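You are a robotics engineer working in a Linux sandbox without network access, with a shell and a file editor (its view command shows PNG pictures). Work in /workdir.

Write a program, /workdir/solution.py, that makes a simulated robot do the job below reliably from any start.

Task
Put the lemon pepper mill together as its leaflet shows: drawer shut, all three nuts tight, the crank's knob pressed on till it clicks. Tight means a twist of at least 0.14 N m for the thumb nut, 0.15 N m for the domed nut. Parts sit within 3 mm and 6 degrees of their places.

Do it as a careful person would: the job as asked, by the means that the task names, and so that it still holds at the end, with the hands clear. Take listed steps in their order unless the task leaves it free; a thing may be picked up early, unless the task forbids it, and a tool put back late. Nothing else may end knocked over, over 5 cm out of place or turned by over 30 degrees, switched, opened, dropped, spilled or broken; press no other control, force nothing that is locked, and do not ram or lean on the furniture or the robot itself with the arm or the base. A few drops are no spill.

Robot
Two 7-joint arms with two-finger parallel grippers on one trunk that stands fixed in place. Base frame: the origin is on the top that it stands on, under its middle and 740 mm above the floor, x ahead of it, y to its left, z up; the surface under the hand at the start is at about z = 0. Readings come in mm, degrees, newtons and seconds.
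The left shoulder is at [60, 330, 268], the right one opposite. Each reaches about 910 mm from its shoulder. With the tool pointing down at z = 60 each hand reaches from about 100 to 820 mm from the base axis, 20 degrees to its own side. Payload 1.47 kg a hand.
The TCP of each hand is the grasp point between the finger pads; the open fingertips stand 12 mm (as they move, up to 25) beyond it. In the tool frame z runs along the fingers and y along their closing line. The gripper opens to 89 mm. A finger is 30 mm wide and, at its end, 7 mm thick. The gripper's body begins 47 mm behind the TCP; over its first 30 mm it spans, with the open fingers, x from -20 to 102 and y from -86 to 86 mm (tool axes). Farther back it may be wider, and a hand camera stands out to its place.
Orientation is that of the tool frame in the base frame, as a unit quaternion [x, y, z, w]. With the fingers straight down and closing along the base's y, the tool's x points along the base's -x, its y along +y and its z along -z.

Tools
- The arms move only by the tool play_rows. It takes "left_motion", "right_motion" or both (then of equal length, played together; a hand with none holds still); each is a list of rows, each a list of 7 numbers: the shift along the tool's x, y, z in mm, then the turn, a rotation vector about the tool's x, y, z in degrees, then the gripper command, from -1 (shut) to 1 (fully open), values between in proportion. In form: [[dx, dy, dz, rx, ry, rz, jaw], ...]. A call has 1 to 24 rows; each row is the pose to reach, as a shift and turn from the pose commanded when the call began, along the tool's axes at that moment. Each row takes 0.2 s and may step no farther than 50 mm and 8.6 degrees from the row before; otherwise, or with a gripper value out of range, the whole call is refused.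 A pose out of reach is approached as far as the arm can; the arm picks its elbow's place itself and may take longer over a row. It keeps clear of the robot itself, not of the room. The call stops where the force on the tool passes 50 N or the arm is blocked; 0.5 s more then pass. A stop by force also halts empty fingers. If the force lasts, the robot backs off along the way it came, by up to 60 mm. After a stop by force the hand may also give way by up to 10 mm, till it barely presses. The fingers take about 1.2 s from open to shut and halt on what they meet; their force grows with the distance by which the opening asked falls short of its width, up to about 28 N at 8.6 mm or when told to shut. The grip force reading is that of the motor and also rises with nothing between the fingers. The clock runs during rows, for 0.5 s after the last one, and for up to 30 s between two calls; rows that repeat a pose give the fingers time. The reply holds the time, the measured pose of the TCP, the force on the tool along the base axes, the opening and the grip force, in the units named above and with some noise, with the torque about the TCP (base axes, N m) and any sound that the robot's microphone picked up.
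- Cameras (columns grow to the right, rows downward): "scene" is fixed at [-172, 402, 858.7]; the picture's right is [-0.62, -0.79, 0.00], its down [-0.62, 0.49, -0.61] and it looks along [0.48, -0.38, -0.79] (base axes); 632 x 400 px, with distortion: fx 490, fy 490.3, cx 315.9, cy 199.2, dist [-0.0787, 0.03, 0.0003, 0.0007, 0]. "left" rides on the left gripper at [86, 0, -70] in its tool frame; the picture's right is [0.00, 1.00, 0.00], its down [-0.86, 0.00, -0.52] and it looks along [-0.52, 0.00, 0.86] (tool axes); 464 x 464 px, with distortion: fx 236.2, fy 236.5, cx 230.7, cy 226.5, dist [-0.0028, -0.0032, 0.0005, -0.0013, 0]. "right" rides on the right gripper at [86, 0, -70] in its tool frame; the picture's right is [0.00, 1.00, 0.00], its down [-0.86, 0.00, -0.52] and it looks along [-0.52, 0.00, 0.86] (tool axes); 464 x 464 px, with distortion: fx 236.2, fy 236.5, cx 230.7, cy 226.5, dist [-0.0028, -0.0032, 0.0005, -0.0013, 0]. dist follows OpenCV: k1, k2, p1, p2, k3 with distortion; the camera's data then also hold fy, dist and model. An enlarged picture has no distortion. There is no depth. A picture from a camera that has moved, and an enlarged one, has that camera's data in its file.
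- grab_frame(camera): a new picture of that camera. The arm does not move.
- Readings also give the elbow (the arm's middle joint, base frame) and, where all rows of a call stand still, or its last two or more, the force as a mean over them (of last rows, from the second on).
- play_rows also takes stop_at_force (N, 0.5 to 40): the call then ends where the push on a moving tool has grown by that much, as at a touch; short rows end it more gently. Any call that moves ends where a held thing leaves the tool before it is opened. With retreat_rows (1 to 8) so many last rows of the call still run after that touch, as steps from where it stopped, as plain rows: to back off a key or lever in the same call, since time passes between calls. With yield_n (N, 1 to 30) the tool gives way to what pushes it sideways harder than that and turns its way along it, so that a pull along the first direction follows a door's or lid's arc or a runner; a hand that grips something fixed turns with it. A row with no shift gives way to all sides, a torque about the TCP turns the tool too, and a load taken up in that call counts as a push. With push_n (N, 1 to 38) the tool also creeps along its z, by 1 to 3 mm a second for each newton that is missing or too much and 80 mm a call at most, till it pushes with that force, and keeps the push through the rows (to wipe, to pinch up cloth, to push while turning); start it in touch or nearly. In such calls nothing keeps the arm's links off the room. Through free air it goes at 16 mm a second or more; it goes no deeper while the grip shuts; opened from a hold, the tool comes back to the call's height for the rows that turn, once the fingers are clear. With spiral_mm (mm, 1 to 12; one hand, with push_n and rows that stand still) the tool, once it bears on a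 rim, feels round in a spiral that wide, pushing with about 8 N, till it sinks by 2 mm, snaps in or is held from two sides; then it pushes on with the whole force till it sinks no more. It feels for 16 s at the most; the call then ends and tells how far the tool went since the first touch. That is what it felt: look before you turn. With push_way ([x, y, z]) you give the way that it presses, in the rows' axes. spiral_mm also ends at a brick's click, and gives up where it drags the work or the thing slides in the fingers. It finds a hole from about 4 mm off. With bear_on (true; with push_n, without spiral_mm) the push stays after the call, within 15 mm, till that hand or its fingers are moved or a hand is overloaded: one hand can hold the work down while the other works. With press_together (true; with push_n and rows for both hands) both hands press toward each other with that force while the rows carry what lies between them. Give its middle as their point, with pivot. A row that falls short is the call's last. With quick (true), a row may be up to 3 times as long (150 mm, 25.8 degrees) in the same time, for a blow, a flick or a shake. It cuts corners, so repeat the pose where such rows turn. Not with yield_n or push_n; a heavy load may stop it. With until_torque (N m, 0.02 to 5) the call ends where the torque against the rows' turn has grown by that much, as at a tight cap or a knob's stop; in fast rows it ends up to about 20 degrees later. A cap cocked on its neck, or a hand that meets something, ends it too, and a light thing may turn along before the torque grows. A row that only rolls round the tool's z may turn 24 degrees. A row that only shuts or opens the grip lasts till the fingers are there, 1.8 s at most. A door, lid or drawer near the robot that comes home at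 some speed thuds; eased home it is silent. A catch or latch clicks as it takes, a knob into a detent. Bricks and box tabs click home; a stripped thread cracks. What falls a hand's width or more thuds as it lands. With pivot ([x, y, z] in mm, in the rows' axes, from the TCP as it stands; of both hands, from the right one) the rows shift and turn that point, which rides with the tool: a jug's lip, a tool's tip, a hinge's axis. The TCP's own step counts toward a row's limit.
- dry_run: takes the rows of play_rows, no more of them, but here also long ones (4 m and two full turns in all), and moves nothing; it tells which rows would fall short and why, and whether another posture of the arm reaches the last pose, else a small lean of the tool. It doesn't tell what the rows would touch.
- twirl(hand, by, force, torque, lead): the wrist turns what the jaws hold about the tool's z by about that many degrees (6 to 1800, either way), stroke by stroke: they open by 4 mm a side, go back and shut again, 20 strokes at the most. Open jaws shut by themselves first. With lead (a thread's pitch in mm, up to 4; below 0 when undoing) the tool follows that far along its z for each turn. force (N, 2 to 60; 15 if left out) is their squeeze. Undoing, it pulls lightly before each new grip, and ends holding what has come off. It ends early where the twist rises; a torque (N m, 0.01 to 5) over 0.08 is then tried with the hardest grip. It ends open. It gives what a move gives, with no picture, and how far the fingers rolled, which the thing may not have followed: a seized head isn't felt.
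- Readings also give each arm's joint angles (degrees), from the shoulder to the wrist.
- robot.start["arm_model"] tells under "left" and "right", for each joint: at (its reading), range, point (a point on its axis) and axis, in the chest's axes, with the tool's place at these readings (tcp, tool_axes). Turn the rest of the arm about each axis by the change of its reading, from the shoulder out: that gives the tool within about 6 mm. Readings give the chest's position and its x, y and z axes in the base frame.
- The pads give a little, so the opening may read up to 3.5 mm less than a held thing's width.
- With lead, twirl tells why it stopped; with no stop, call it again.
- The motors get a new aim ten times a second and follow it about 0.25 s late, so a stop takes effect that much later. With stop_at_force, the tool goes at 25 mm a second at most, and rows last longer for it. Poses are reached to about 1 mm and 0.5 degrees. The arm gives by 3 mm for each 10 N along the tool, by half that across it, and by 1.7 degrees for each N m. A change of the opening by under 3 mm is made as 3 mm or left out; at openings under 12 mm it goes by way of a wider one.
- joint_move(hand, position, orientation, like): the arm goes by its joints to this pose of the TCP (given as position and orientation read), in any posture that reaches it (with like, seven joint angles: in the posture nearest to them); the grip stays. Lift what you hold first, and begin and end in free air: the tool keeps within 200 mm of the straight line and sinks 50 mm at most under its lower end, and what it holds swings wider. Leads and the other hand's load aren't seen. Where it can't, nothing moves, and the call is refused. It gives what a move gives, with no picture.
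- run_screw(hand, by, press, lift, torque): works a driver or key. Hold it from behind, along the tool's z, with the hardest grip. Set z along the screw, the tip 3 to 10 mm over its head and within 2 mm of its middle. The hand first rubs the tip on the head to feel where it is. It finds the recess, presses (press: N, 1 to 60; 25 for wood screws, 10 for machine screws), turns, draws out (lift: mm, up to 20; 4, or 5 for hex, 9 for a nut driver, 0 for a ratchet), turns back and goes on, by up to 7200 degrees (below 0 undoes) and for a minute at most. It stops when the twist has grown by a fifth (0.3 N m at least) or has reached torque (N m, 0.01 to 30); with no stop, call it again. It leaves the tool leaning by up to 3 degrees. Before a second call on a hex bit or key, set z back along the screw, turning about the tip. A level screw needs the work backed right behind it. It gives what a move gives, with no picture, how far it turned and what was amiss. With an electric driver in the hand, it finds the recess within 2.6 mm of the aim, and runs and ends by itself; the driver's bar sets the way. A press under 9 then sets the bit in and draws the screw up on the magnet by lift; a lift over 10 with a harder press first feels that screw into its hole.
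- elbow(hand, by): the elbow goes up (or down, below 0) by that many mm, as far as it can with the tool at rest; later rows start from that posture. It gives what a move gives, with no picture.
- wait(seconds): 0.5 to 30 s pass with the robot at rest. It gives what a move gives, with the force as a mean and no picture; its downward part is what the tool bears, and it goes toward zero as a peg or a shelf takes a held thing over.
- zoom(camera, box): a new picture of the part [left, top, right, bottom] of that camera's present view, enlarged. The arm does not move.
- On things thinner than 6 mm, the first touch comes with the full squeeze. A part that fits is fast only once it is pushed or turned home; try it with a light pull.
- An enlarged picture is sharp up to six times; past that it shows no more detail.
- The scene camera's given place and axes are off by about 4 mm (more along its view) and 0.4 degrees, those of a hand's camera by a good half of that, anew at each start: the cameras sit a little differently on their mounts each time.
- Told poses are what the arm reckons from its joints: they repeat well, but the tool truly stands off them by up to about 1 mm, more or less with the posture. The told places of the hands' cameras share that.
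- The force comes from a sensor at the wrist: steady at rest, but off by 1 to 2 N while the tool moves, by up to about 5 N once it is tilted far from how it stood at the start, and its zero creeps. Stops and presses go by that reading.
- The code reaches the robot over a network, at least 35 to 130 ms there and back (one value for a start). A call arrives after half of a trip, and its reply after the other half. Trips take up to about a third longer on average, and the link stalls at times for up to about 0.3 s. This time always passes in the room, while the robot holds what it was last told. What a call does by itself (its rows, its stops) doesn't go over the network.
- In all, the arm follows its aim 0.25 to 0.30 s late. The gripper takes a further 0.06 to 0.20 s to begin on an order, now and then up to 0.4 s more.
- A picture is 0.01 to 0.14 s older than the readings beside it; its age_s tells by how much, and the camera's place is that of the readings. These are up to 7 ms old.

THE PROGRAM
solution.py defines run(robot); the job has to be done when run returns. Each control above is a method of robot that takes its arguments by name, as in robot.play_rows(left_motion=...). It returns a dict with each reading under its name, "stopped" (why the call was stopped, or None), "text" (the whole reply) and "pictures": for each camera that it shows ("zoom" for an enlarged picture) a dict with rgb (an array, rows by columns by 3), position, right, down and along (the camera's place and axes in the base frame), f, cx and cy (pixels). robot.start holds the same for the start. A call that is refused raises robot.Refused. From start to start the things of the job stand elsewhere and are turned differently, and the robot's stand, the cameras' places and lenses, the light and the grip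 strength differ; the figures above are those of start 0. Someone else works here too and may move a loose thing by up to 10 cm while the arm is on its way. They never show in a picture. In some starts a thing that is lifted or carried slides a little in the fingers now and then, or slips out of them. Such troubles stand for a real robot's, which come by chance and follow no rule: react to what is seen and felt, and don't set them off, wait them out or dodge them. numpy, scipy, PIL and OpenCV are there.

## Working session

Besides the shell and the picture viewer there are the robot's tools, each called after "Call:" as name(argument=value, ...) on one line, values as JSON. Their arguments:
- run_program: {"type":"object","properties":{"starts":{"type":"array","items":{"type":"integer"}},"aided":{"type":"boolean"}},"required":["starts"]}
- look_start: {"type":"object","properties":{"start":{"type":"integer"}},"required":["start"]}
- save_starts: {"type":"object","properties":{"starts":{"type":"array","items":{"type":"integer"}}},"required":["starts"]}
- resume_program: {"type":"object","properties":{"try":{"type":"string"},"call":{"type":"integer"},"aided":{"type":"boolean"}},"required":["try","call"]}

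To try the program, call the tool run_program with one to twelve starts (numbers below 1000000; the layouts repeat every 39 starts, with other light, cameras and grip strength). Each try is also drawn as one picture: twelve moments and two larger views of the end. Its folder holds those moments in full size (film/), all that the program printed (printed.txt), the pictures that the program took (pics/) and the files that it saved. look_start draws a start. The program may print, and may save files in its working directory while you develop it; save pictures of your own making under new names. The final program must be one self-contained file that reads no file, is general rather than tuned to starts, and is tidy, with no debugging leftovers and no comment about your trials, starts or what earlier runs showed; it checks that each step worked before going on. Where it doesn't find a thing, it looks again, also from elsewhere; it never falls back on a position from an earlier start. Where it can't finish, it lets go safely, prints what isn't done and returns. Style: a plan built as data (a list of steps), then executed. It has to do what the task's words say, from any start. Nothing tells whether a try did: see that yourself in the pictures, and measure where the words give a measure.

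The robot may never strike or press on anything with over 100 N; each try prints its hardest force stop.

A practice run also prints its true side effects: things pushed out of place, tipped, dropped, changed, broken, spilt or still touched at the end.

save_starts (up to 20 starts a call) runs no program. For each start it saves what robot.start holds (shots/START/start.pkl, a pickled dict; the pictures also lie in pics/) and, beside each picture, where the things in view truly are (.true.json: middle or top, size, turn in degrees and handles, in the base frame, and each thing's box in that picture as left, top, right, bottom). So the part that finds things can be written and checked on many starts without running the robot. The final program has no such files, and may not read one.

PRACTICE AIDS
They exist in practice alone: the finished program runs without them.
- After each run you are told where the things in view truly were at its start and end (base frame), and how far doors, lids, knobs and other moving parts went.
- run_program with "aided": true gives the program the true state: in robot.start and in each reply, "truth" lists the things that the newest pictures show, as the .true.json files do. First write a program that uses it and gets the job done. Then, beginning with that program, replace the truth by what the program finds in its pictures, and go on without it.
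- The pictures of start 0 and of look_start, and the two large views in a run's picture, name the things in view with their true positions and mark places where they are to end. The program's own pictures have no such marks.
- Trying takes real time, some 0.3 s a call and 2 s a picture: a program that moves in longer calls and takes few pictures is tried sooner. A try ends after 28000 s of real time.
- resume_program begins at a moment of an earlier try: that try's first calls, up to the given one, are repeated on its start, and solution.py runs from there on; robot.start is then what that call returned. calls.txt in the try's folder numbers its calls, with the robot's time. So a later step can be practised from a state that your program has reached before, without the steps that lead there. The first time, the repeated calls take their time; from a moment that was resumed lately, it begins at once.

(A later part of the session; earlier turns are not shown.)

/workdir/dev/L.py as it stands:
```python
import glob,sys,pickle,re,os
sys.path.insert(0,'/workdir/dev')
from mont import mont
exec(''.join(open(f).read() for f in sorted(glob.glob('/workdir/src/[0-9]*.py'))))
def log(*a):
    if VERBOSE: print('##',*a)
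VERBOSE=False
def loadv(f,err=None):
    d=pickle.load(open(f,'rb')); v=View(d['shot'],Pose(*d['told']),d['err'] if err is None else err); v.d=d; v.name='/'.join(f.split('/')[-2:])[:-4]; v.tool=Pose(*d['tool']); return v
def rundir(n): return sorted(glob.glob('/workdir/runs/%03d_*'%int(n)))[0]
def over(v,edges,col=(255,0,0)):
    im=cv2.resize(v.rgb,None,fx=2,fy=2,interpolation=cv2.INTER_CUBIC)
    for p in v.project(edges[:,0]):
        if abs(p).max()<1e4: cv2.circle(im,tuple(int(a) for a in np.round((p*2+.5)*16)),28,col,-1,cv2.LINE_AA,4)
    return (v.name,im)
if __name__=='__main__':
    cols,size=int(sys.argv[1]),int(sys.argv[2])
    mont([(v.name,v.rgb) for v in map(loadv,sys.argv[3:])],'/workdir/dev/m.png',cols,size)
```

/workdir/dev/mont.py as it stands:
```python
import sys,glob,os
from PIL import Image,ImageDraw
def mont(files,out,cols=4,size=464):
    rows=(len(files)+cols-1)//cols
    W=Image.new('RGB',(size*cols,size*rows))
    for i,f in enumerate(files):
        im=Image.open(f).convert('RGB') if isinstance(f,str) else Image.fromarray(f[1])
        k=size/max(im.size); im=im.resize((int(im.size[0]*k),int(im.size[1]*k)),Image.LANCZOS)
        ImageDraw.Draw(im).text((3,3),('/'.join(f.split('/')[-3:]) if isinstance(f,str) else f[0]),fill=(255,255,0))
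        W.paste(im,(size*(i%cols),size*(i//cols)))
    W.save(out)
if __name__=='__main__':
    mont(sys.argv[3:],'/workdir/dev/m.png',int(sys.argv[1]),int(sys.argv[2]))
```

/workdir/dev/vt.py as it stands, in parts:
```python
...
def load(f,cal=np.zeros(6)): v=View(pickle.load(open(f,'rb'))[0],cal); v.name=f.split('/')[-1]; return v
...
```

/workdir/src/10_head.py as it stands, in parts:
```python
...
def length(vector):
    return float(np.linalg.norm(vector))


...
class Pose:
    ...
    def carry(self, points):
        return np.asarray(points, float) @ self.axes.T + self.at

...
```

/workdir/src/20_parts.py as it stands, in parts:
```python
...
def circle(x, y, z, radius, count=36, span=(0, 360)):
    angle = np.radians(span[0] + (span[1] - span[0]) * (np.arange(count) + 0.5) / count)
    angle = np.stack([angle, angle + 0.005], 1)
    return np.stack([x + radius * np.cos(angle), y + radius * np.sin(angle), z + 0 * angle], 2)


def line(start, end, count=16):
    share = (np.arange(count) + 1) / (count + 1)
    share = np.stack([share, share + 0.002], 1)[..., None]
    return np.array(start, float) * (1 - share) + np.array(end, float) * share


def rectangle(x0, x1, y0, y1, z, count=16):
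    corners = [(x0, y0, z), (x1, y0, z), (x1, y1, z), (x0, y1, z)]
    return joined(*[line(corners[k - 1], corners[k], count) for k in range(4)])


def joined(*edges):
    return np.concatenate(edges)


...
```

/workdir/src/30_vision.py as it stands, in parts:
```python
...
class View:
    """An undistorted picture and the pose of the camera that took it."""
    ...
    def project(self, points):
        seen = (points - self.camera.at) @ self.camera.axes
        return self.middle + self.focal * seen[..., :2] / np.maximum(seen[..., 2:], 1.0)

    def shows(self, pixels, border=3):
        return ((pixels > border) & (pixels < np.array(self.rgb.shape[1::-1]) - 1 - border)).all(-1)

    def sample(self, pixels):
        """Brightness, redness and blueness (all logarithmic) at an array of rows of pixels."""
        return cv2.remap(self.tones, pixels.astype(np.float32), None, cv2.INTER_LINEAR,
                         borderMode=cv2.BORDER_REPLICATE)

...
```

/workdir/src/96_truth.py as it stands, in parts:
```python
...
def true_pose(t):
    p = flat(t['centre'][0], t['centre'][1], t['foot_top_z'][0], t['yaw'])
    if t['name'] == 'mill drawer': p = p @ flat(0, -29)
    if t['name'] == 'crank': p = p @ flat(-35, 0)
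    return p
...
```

View /workdir/dev/m.png

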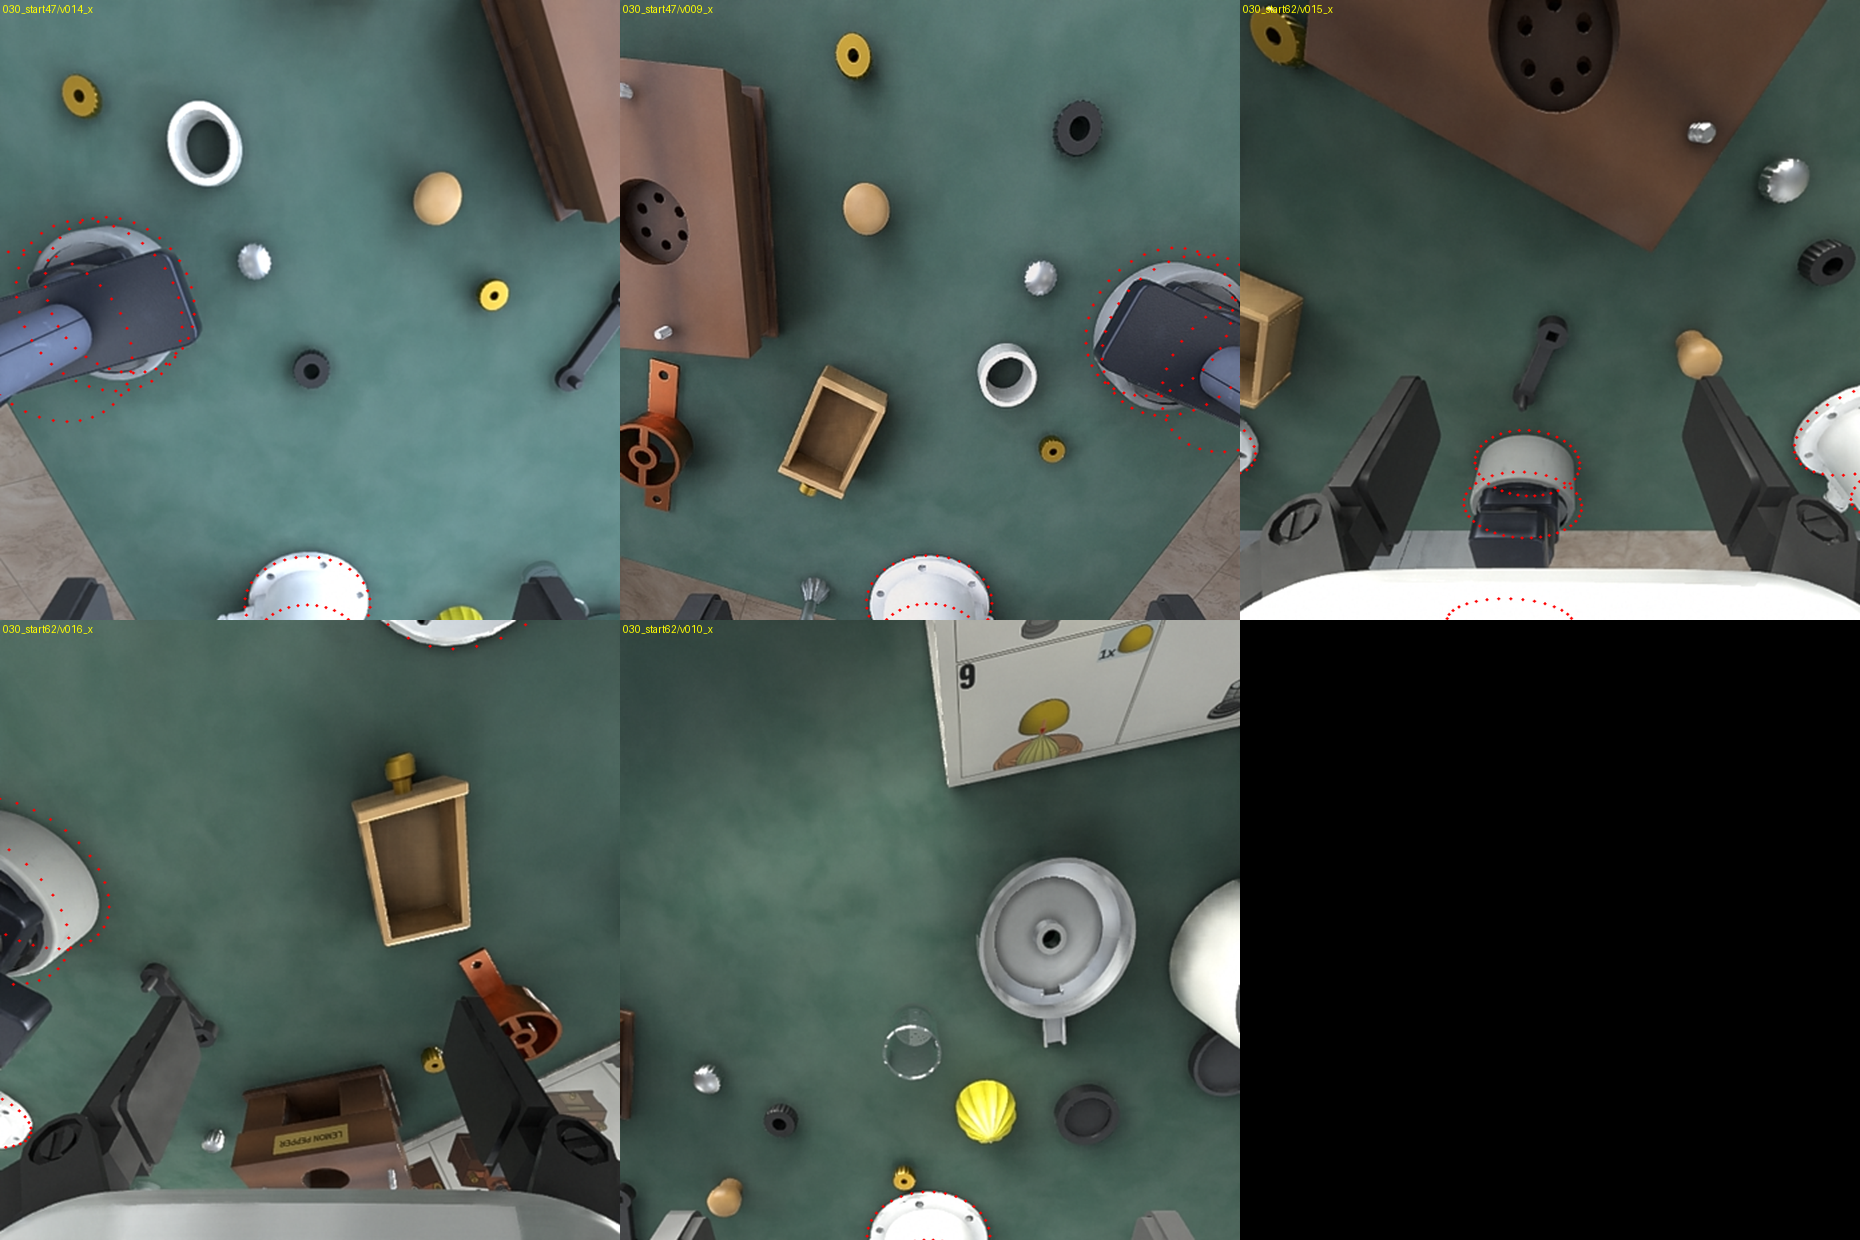

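```bash
cd /workdir && cat > dev/t3.py <<'E'
from L import *
a=loadv('/workdir/runs/030_start47/v014_x.pkl'); b=loadv('/workdir/runs/030_start47/v009_x.pkl'); c=loadv('/workdir/runs/030_start62/v015_x.pkl'); d=loadv('/workdir/runs/030_start62/v016_x.pkl')
def ray(v,p):
    p=np.array(p)*464/620; r=v.camera.axes@np.append((p-v.middle)/v.focal,1); return v.camera.at,r/length(r)
def tri(*rs):
    A=sum(np.eye(3)-np.outer(r,r) for o,r in rs); x=np.linalg.solve(A,sum((np.eye(3)-np.outer(r,r))@o for o,r in rs)); return x,[length(np.cross(x-o,r)) for o,r in rs]
print(tri(ray(a,(176,252)),ray(b,(1092-620,350)))); print(tri(ray(a,(203,338)),ray(b,(1138-620,278))))
print(tri(ray(a,(92,334)),ray(b,(1200-620,378))))
S=pickle.load(open('/workdir/shots/0/start.pkl','rb'))['pictures']['scene']
K=np.array([[S['f'],0,S['cx']],[0,S['f'],S['cy']],[0,0,1]]); S['rgb']=cv2.undistort(S['rgb'],K,np.array([-0.0787, 0.03, 0.0003, 0.0007, 0]))
s=View(S,Pose(np.array(S['position']),np.array([S['right'],S['down'],S['along']]).T),np.zeros(6)); s.name='scene'
E=joined(circle(0,0,0,50),circle(0,0,45,50),rectangle(-50,82,-28,28,125),line((17,0,125),(17,0,700),60))
o=over(s,E); 
mont([over(v,E) for v in (a,b)]+[(o[0],o[1][:,464:])],'/workdir/dev/m.png',3,620)
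E
cd dev && python3 t3.py
```

```text
(array([ 79.22,  22.47, 104.62]), [0.7841177803501643, 0.7841177803501901])
(array([ 80.51, -22.32, 116.26]), [0.08955254277351751, 0.08955254277354413])
(array([ 48.01,   4.13, 173.84]), [2.070659770804911, 2.07065977080492])
```

View /workdir/dev/m.png

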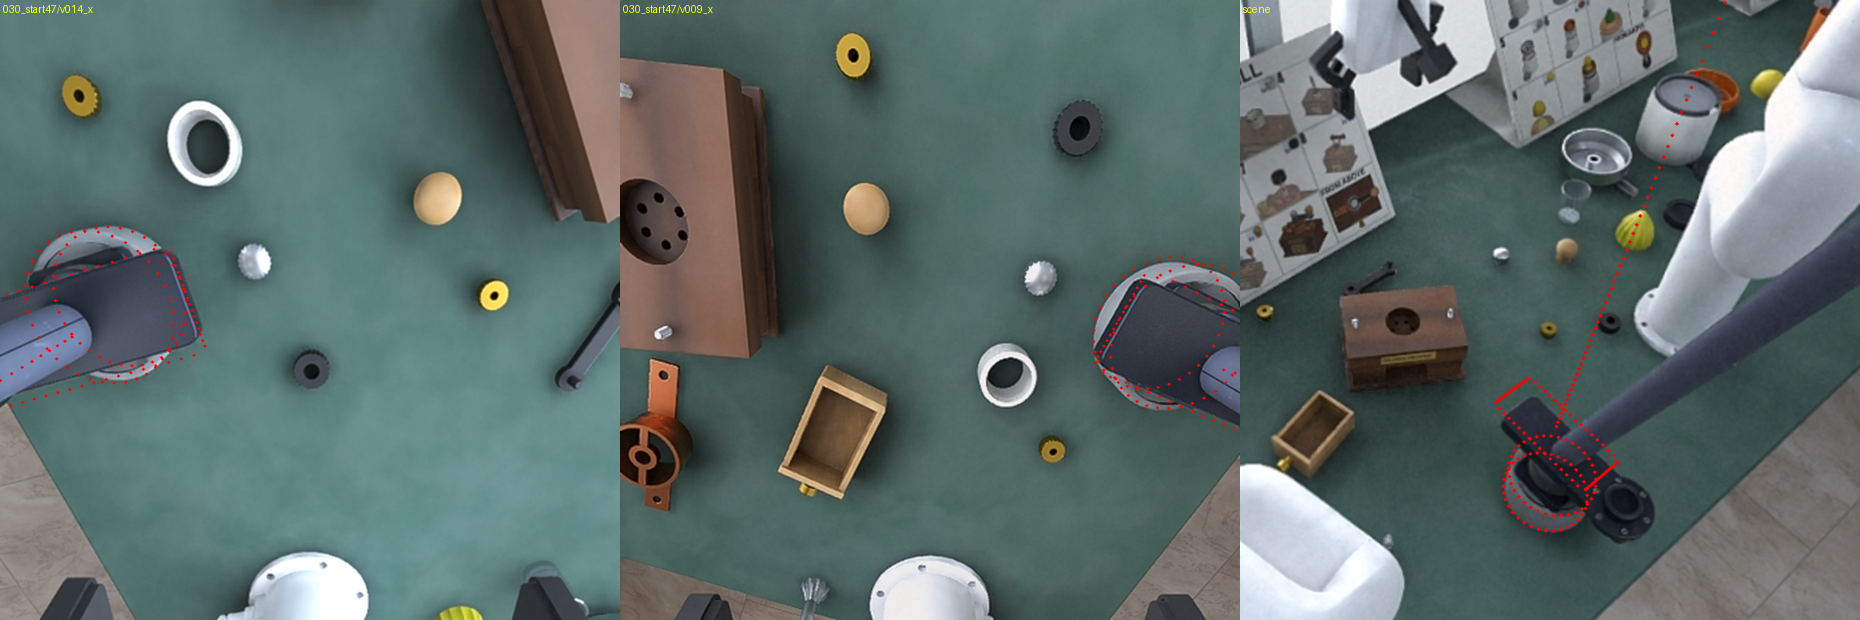

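```bash
cd /workdir && cat >> dev/L.py <<'E'
import json
def layout(s):
    T={}
    for f in glob.glob(f'/workdir/shots/{s%39}/pics/*.true.json'):
        for t in json.load(open(f))['things']: T[(t['name'],tuple(t['centre']))]=t
    return list(T.values())
def truths(views):
    T={}
    for v in views:
        for t in v.d['truth'] or []: T[(t['name'],tuple(np.round(np.array(t['centre'][:2])/1000+0.0003,1)) if t['name'] in('thumb nut','leaflet') else 0)]=t
    return list(T.values())
E
python3 - <<'E'
s=open('/workdir/dev/L.py').read()
i=s.index("if __name__"); j=s.index("import json")
open('/workdir/dev/L.py','w').write(s[:i]+s[j:]+s[i:j])
E
cat > dev/t4.py <<'E'
from L import *
from collections import defaultdict
C=defaultdict(list)
SP={'mill box':[(40,20,74),(-40,-20,74),(40,-20,74),(-40,20,74)],'mill drawer':[(0,40,4),(26,40,34),(-26,40,34),(0,81,34),(0,-3,39)],'copper hopper':[(50,0,4),(-50,0,4),(0,28,36),(0,-28,36)],'crank':[(20,0,9),(35,0,9),(50,0,9)]}
for n,r,z in (('ring burr',20,28),('burr shaft',8,12),('setting collar',10,14),('thumb nut',7,16),('domed nut',6,18),('crank knob',8,30)): SP[n]=circle(0,0,z,r,12)[:,0]
for d in sorted(glob.glob('/workdir/runs/030_*')):
    V=[loadv(f) for f in sorted(glob.glob(d+'/v*.pkl'))[:14]]
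    g=np.stack(np.meshgrid(np.arange(100,420,8.),np.arange(-300,330,8.),[0]),-1)[:,:,0]
    out=[]
    for v in V:
        p=v.project(g); ok=v.shows(p)
        if ok.sum()>300:
            m=np.median(v.sample(p)[ok],0); out.append('%.1f/%d/%d'%(m[0],m[1]*100,m[2]*100))
            for t in truths(V):
                if t['name'] in SP:
                    P=true_pose(t); q=v.project(P.carry(SP[t['name']]))
                    if v.shows(q,20).all() and length((P.at-v.camera.at)[:2])<170: C[t['name']].append(np.median(v.sample(q[None])[0],0)-m)
    print(d[-2:],' '.join(out))
for n,c in C.items(): print(n,len(c),np.percentile(c,[0,5,50,95,100],axis=0).T.round(2).tolist())
E
cd dev && python3 t4.py
```

```text
42 5.0/-17/-16 4.9/-17/-16 4.9/-18/-16 4.8/-17/-16 4.9/-18/-16 4.9/-17/-16 4.9/-18/-16 4.8/-18/-15 4.9/-15/-14 4.8/-18/-15 4.9/-18/-14 4.9/-19/-15
45 4.8/-18/-12 4.8/-15/-13 4.9/-19/-12 4.8/-18/-12 4.9/-19/-12 4.9/-19/-12 4.9/-19/-12 4.9/-17/-16 4.9/-16/-15 4.9/-17/-15 4.8/-16/-16 4.9/-17/-15
46 4.7/-26/-5 4.8/-25/-6 4.8/-26/-6 4.8/-25/-6 4.8/-26/-6 4.8/-25/-6 4.8/-26/-6 4.8/-24/-4 4.8/-21/-3 4.8/-24/-4 4.8/-25/-4 4.8/-26/-4
47 4.5/-23/-3 4.5/-23/-4 4.6/-23/-4 4.5/-20/-5 4.5/-23/-4 4.6/-22/-4 4.6/-23/-4 4.9/-29/-1 4.9/-28/-1 4.9/-29/-1 4.8/-27/-1 4.9/-29/-1
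48 4.7/-22/-4 4.7/-21/-4 4.7/-22/-4 4.7/-20/-5 4.7/-21/-4 4.6/-20/-5 4.7/-21/-4 4.6/-23/-4 4.6/-22/-4 4.7/-22/-4 4.6/-21/-4 4.7/-22/-4
51 4.6/-23/-4 4.7/-23/-4 4.7/-23/-4 4.6/-23/-4 4.7/-22/-5 4.6/-21/-5 4.7/-22/-4 4.9/-22/-10 4.8/-20/-10 4.8/-21/-10 4.8/-20/-10 4.8/-20/-10
58 4.7/-25/-8 4.8/-25/-8 4.8/-25/-8 4.8/-25/-9 4.8/-25/-8 4.7/-25/-8 4.7/-26/-8 4.8/-21/-11 4.7/-21/-11 4.7/-22/-11 4.7/-21/-11 4.7/-22/-11
62 4.4/-22/-8 4.3/-20/-8 4.4/-21/-9 4.3/-22/-9 4.3/-21/-9 4.4/-21/-9 4.4/-22/-9 4.5/-24/-9 4.4/-22/-9 4.5/-23/-9 4.4/-23/-9 4.5/-24/-9
63 4.8/-21/-13 4.8/-6/-13 4.9/-21/-13 5.0/-21/-13 5.0/-21/-13 4.9/-21/-13 4.9/-21/-13 5.1/-18/-12 5.1/-19/-13 5.2/-20/-13 5.0/-20/-13 5.1/-20/-13
66 4.6/-24/-3 4.8/-27/-2 4.7/-27/-3 4.6/-27/-3 4.7/-27/-3 4.6/-28/-3 4.6/-28/-3 4.7/-26/-5 4.7/-25/-5 4.6/-26/-5 4.6/-25/-5 4.6/-25/-5
75 4.2/-15/-7 4.2/-17/-7 4.3/-18/-7 4.3/-2/-8 4.4/-18/-8 4.3/-18/-7 4.4/-18/-7 4.5/-20/-8 4.4/-19/-8 4.4/-20/-8 4.4/-19/-9 4.4/-20/-8
77 4.6/-16/-10 4.6/-15/-10 4.5/-17/-10 4.6/-16/-10 4.5/-17/-10 4.6/-16/-10 4.6/-17/-10 4.6/-20/-10 4.5/-20/-10 4.6/-21/-11 4.6/-21/-10 4.6/-21/-11
mill box 16 [[-0.1, -0.09, -0.0, 0.06, 0.07], [0.5, 0.5, 0.55, 0.58, 0.59], [-0.2, -0.19, -0.15, -0.11, -0.1]]
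ring burr 11 [[0.35, 0.48, 0.79, 0.9, 0.92], [0.18, 0.18, 0.22, 0.27, 0.27], [0.01, 0.02, 0.06, 0.1, 0.11]]
copper hopper 16 [[-0.37, -0.35, -0.1, -0.0, 0.04], [0.52, 0.57, 0.69, 0.71, 0.73], [-0.35, -0.34, -0.31, -0.24, -0.24]]
burr shaft 15 [[-0.42, -0.41, -0.12, 0.04, 0.13], [-0.14, -0.05, 0.08, 0.11, 0.11], [0.0, 0.0, 0.02, 0.06, 0.07]]
setting collar 17 [[-0.65, -0.62, -0.43, -0.33, -0.29], [0.19, 0.19, 0.21, 0.23, 0.23], [0.09, 0.09, 0.11, 0.12, 0.13]]
crank 19 [[-0.41, -0.4, -0.24, -0.19, -0.14], [0.2, 0.21, 0.22, 0.23, 0.23], [0.11, 0.11, 0.12, 0.13, 0.13]]
crank knob 20 [[0.24, 0.24, 0.35, 0.48, 0.52], [0.41, 0.42, 0.44, 0.46, 0.46], [-0.28, -0.27, -0.26, -0.22, -0.21]]
thumb nut 30 [[-0.32, -0.27, -0.02, 0.23, 0.33], [0.39, 0.4, 0.44, 0.47, 0.47], [-0.85, -0.84, -0.78, -0.7, -0.49]]
domed nut 12 [[0.33, 0.35, 0.52, 0.7, 0.71], [0.21, 0.21, 0.22, 0.23, 0.23], [0.06, 0.07, 0.1, 0.11, 0.11]]
mill drawer 6 [[0.35, 0.35, 0.47, 0.53, 0.54], [0.38, 0.38, 0.41, 0.44, 0.44], [-0.25, -0.24, -0.21, -0.2, -0.19]]
```

```bash
cd /workdir && cat > dev/t5.py <<'E'
from L import *
from scipy import ndimage
def disk(r): return cv2.getStructuringElement(cv2.MORPH_ELLIPSE,(2*r+1,2*r+1))
g=np.stack(np.meshgrid(np.arange(100,420,8.),np.arange(-300,330,8.),[0]),-1)[:,:,0]
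G=np.stack(np.meshgrid(np.arange(-100,760,3.),np.arange(-600,1000,3.),[1.],indexing='ij'),-1)[:,:,0]
ims=[];maps=[]
for d in sorted(glob.glob('/workdir/runs/030_*')):
    V=[loadv(f) for f in sorted(glob.glob(d+'/v*.pkl'))[:14]]
    free=np.zeros(G.shape[:2],int); seen=free.copy()
    for side in ('left','right'):
        W=[v for v in V if v.d['side']==side]
        t=np.median(np.concatenate([v.sample(v.project(g))[v.shows(v.project(g))] for v in W]),0)
        for v in W:
            T=v.tones-t
            b=T[...,0]; rough=np.abs(b-cv2.GaussianBlur(b,(0,0),2.5))
            thing=((T[...,1]>0.12)|(np.abs(T[...,2])>0.14)|(rough>0.06)).astype(np.uint8)
            thing=cv2.morphologyEx(thing,cv2.MORPH_CLOSE,disk(4))
            v.thing=thing
            p=v.project(G); ok=v.shows(p); m=cv2.remap(thing,p.astype(np.float32),None,cv2.INTER_NEAREST)
            free+=ok&(m==0); seen+=ok
    maps.append((d[-2:],np.dstack([(free==0)*200*(seen>0),(free<seen)*70+(free==0)*100*(seen>0),seen*20]).astype(np.uint8)[::-1,::-1]))
    if d[-2:] in ('75','42','47'):
        for k in (4,8,9,11):
            v=V[k]; im=v.rgb.copy(); im[cv2.morphologyEx(v.thing,cv2.MORPH_GRADIENT,np.ones((2,2)))>0]=(255,0,255); ims.append((v.name,im))
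mont(ims,'/workdir/dev/m.png',4,464)
cv2.imwrite('/workdir/dev/m1.png',np.vstack([np.hstack([m for n,m in maps[i:i+3]]) for i in range(0,12,3)])[...,::-1])
E
cd dev && python3 t5.py
```

```text
(no output)
```

View /workdir/dev/m.png

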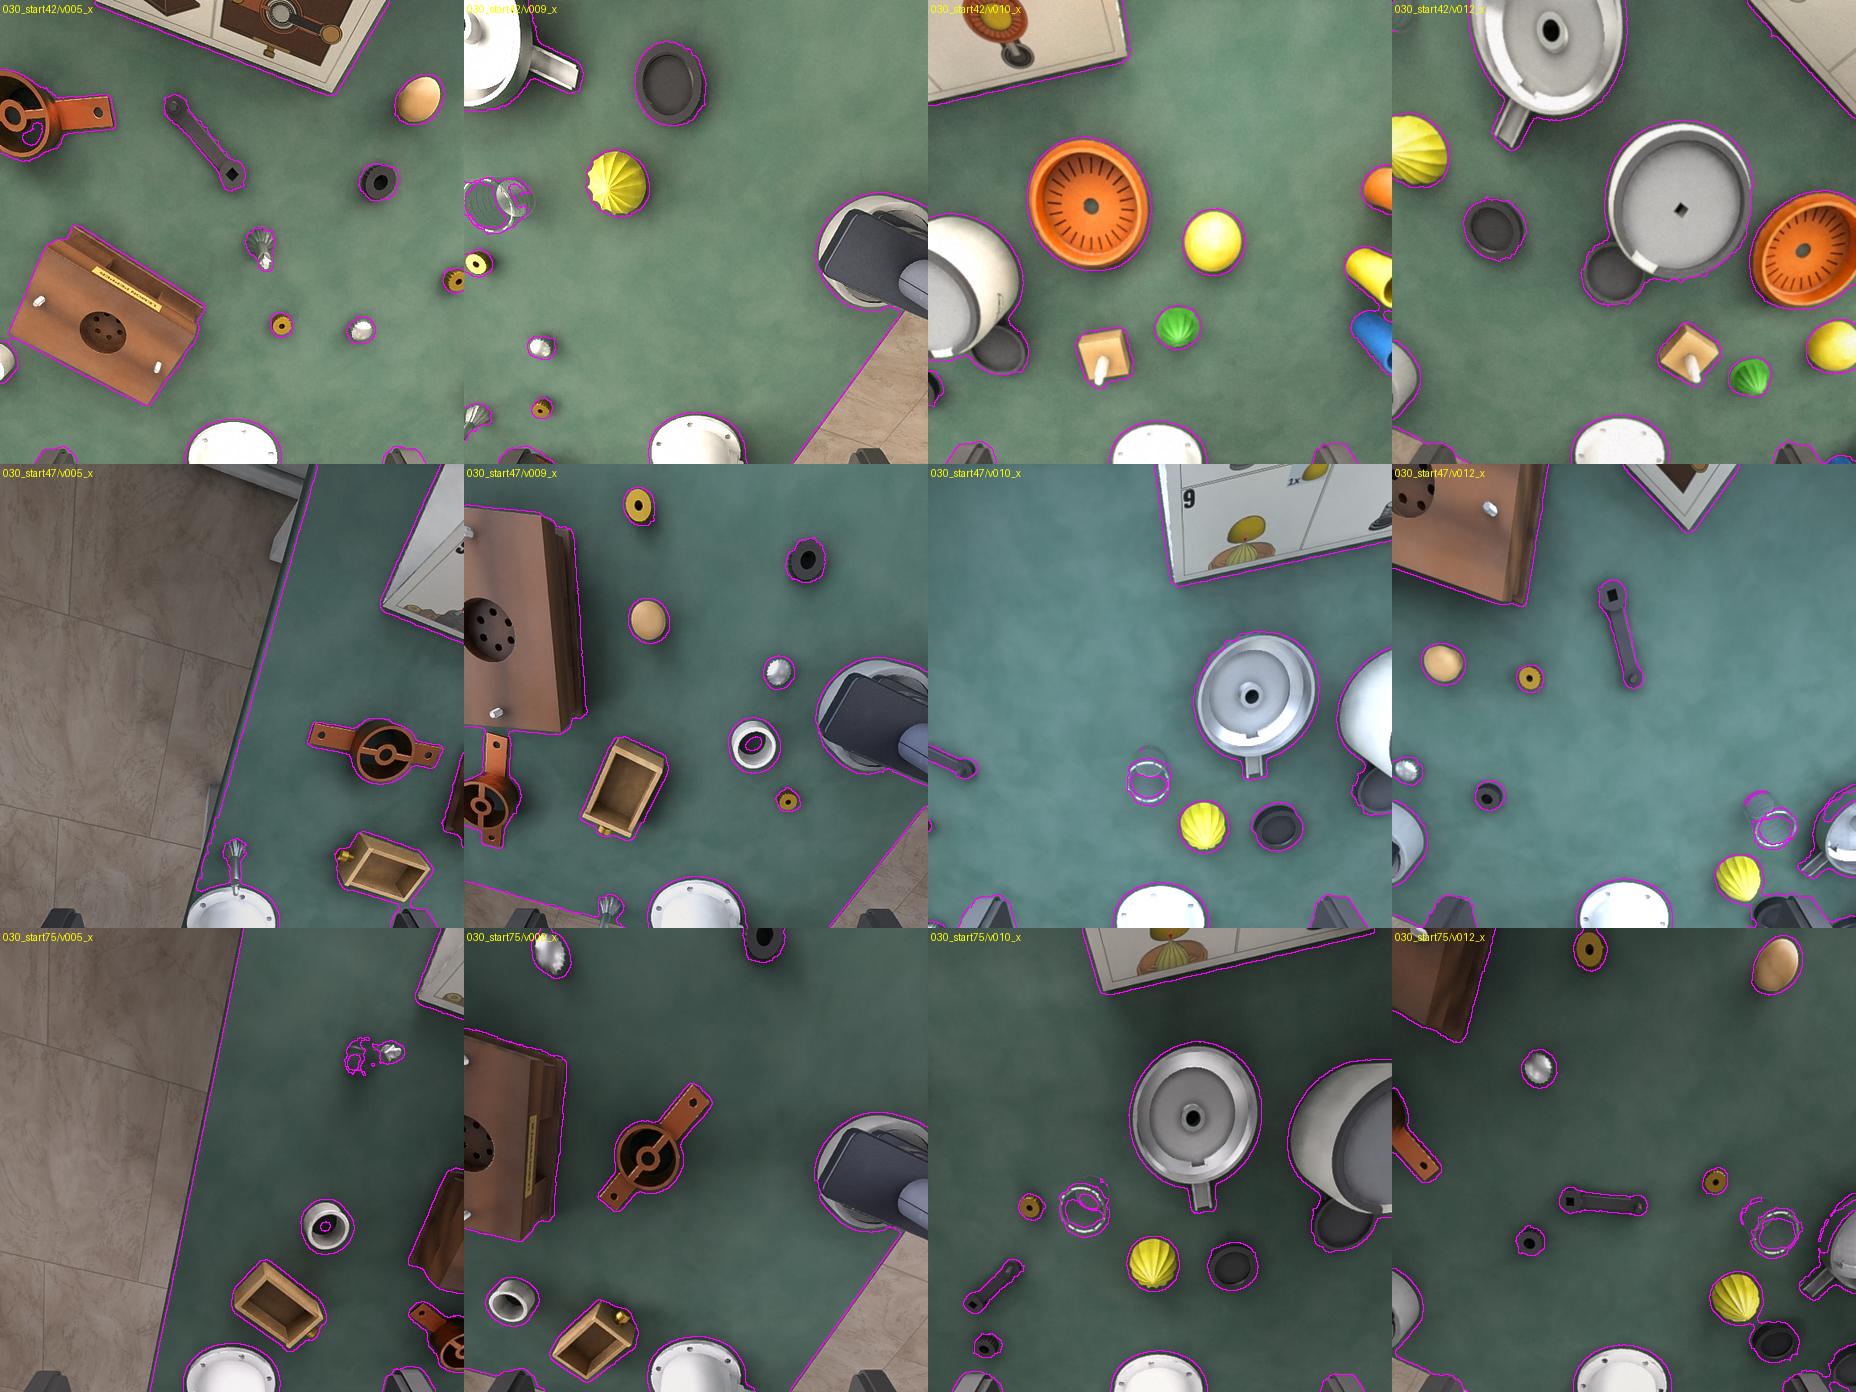

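View /workdir/dev/m1.png

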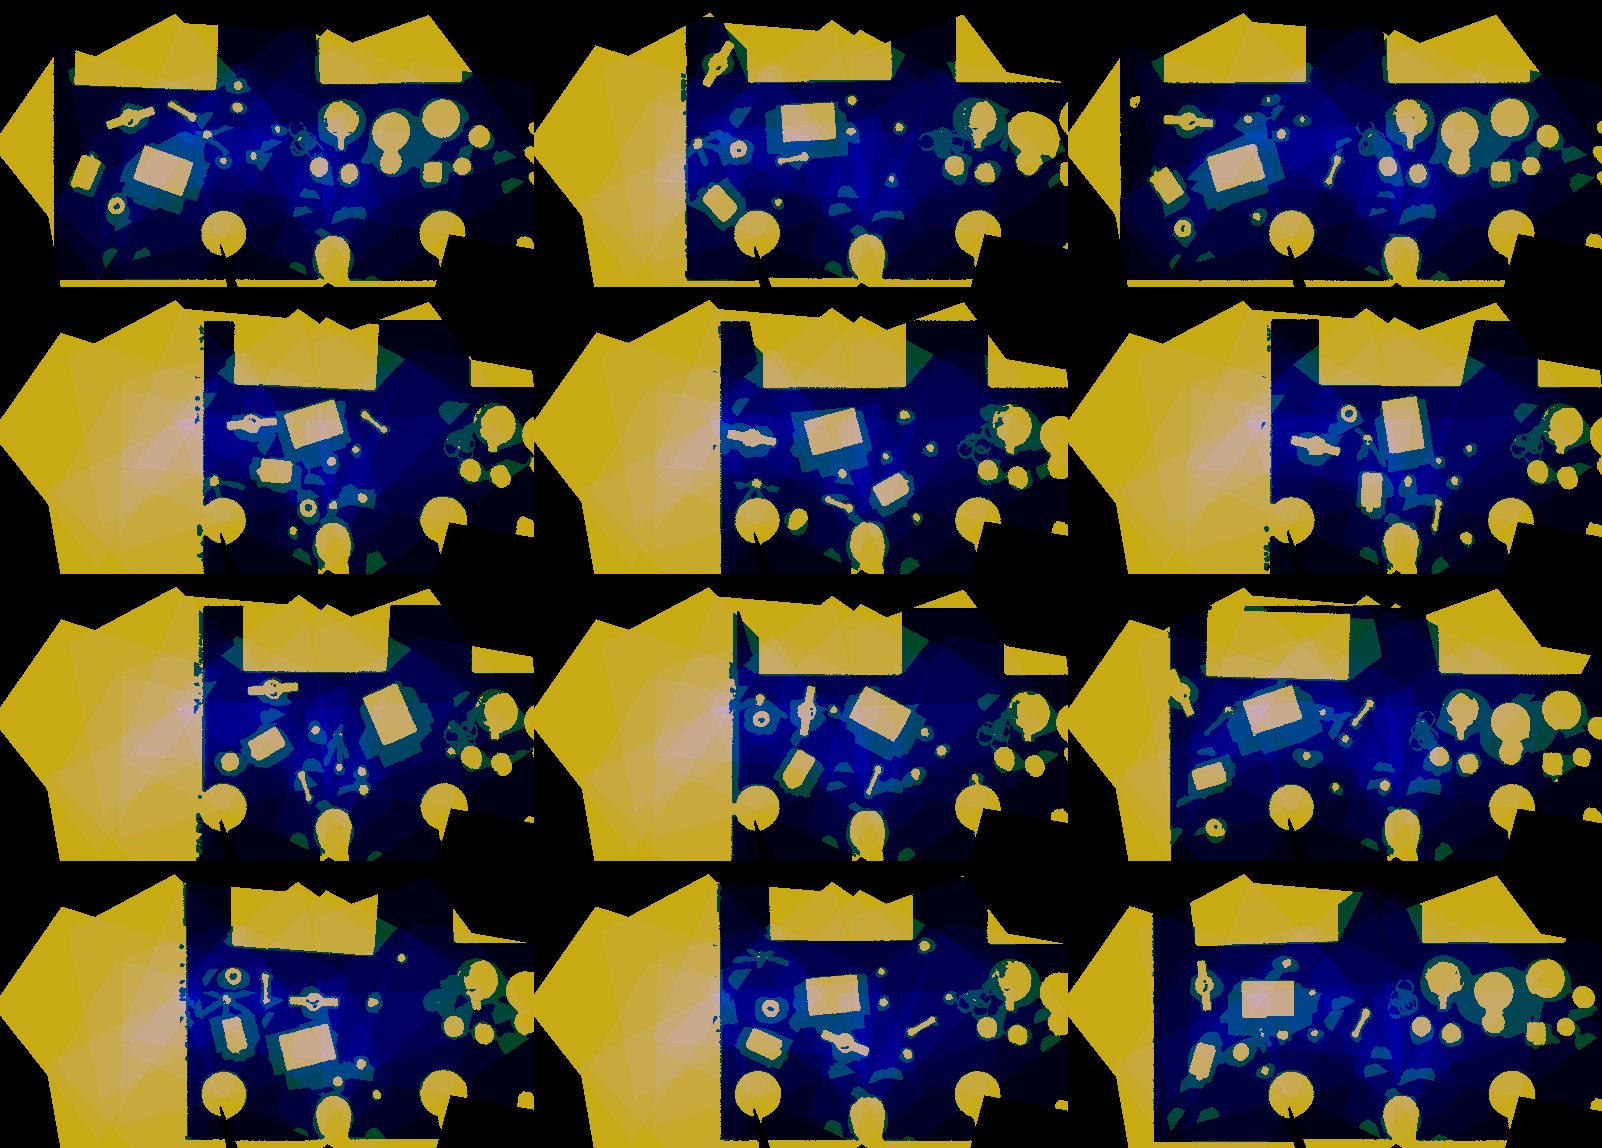

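```bash
cd /workdir && cat > dev/t5.py <<'E'
from L import *
from scipy import ndimage
def disk(r): return cv2.getStructuringElement(cv2.MORPH_ELLIPSE,(2*r+1,2*r+1))
g=np.stack(np.meshgrid(np.arange(100,420,8.),np.arange(-300,330,8.),[0]),-1)[:,:,0]
G=np.stack(np.meshgrid(np.arange(-100,760,3.),np.arange(-600,1000,3.),[1.],indexing='ij'),-1)[:,:,0]
ims=[];maps=[]
for d in sorted(glob.glob('/workdir/runs/030_*')):
    V=[loadv(f) for f in sorted(glob.glob(d+'/v*.pkl'))[:14]]
    Z=(2,30,60)
    free=np.zeros((3,)+G.shape[:2],int); seen=free.copy(); N=[]
    for side in ('left','right'):
        W=[v for v in V if v.d['side']==side]
        t=np.median(np.concatenate([v.sample(v.project(g))[v.shows(v.project(g))] for v in W]),0)
        for v in W:
            T=v.tones-t
            b=T[...,0]; rough=np.abs(b-cv2.GaussianBlur(b,(0,0),1.5)); rough=cv2.GaussianBlur(rough,(0,0),1.5)
            col=(T[...,1]>0.12)|(np.abs(T[...,2])>0.14)
            n=np.median(rough[~col]) if (~col).sum()>100 else 0.003; N.append(n)
            thing=(col|(rough>max(0.008,2.8*n))).astype(np.uint8)
            thing=cv2.morphologyEx(thing,cv2.MORPH_CLOSE,disk(6))
            for c in cv2.findContours(thing,cv2.RETR_LIST,cv2.CHAIN_APPROX_SIMPLE)[0]:
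                if cv2.minEnclosingCircle(c)[1]<45: cv2.fillConvexPoly(thing,cv2.convexHull(c),1)
            v.thing=thing
            for k,z in enumerate(Z):
                p=v.project(G+[0,0,z]); ok=v.shows(p)&(p[...,1]<430); m=cv2.remap(thing,p.astype(np.float32),None,cv2.INTER_NEAREST)
                free[k]+=ok&(m==0); seen[k]+=ok
    print(d[-2:],np.round(np.percentile(N,[10,50,90]),4))
    sh=(seen-free)/np.maximum(seen,1)
    maps.append((d[-2:],(np.dstack([(sh[0]>0.7)*255,(sh[1]>0.7)*255,(sh[0]>.99)*255])).astype(np.uint8)[::-1,::-1]))
    if d[-2:] in ('75','42','47'):
        for k in (4,8,9,11):
            v=V[k]; im=v.rgb.copy(); im[cv2.morphologyEx(v.thing,cv2.MORPH_GRADIENT,np.ones((2,2)))>0]=(255,0,255); ims.append((v.name,im))
mont(ims,'/workdir/dev/m.png',4,400)
cv2.imwrite('/workdir/dev/m1.png',np.vstack([np.hstack([m for n,m in maps[i:i+3]]) for i in range(0,12,3)])[...,::-1])
E
cd dev && python3 t5.py
```

```text
42 [0. 0. 0.]
45 [0.   0.   0.01]
46 [0. 0. 0.]
47 [0.   0.   0.01]
48 [0.   0.   0.01]
51 [0.   0.   0.01]
58 [0.   0.   0.01]
62 [0.   0.   0.01]
63 [0. 0. 0.]
66 [0. 0. 0.]
75 [0. 0. 0.]
77 [0. 0. 0.]
```

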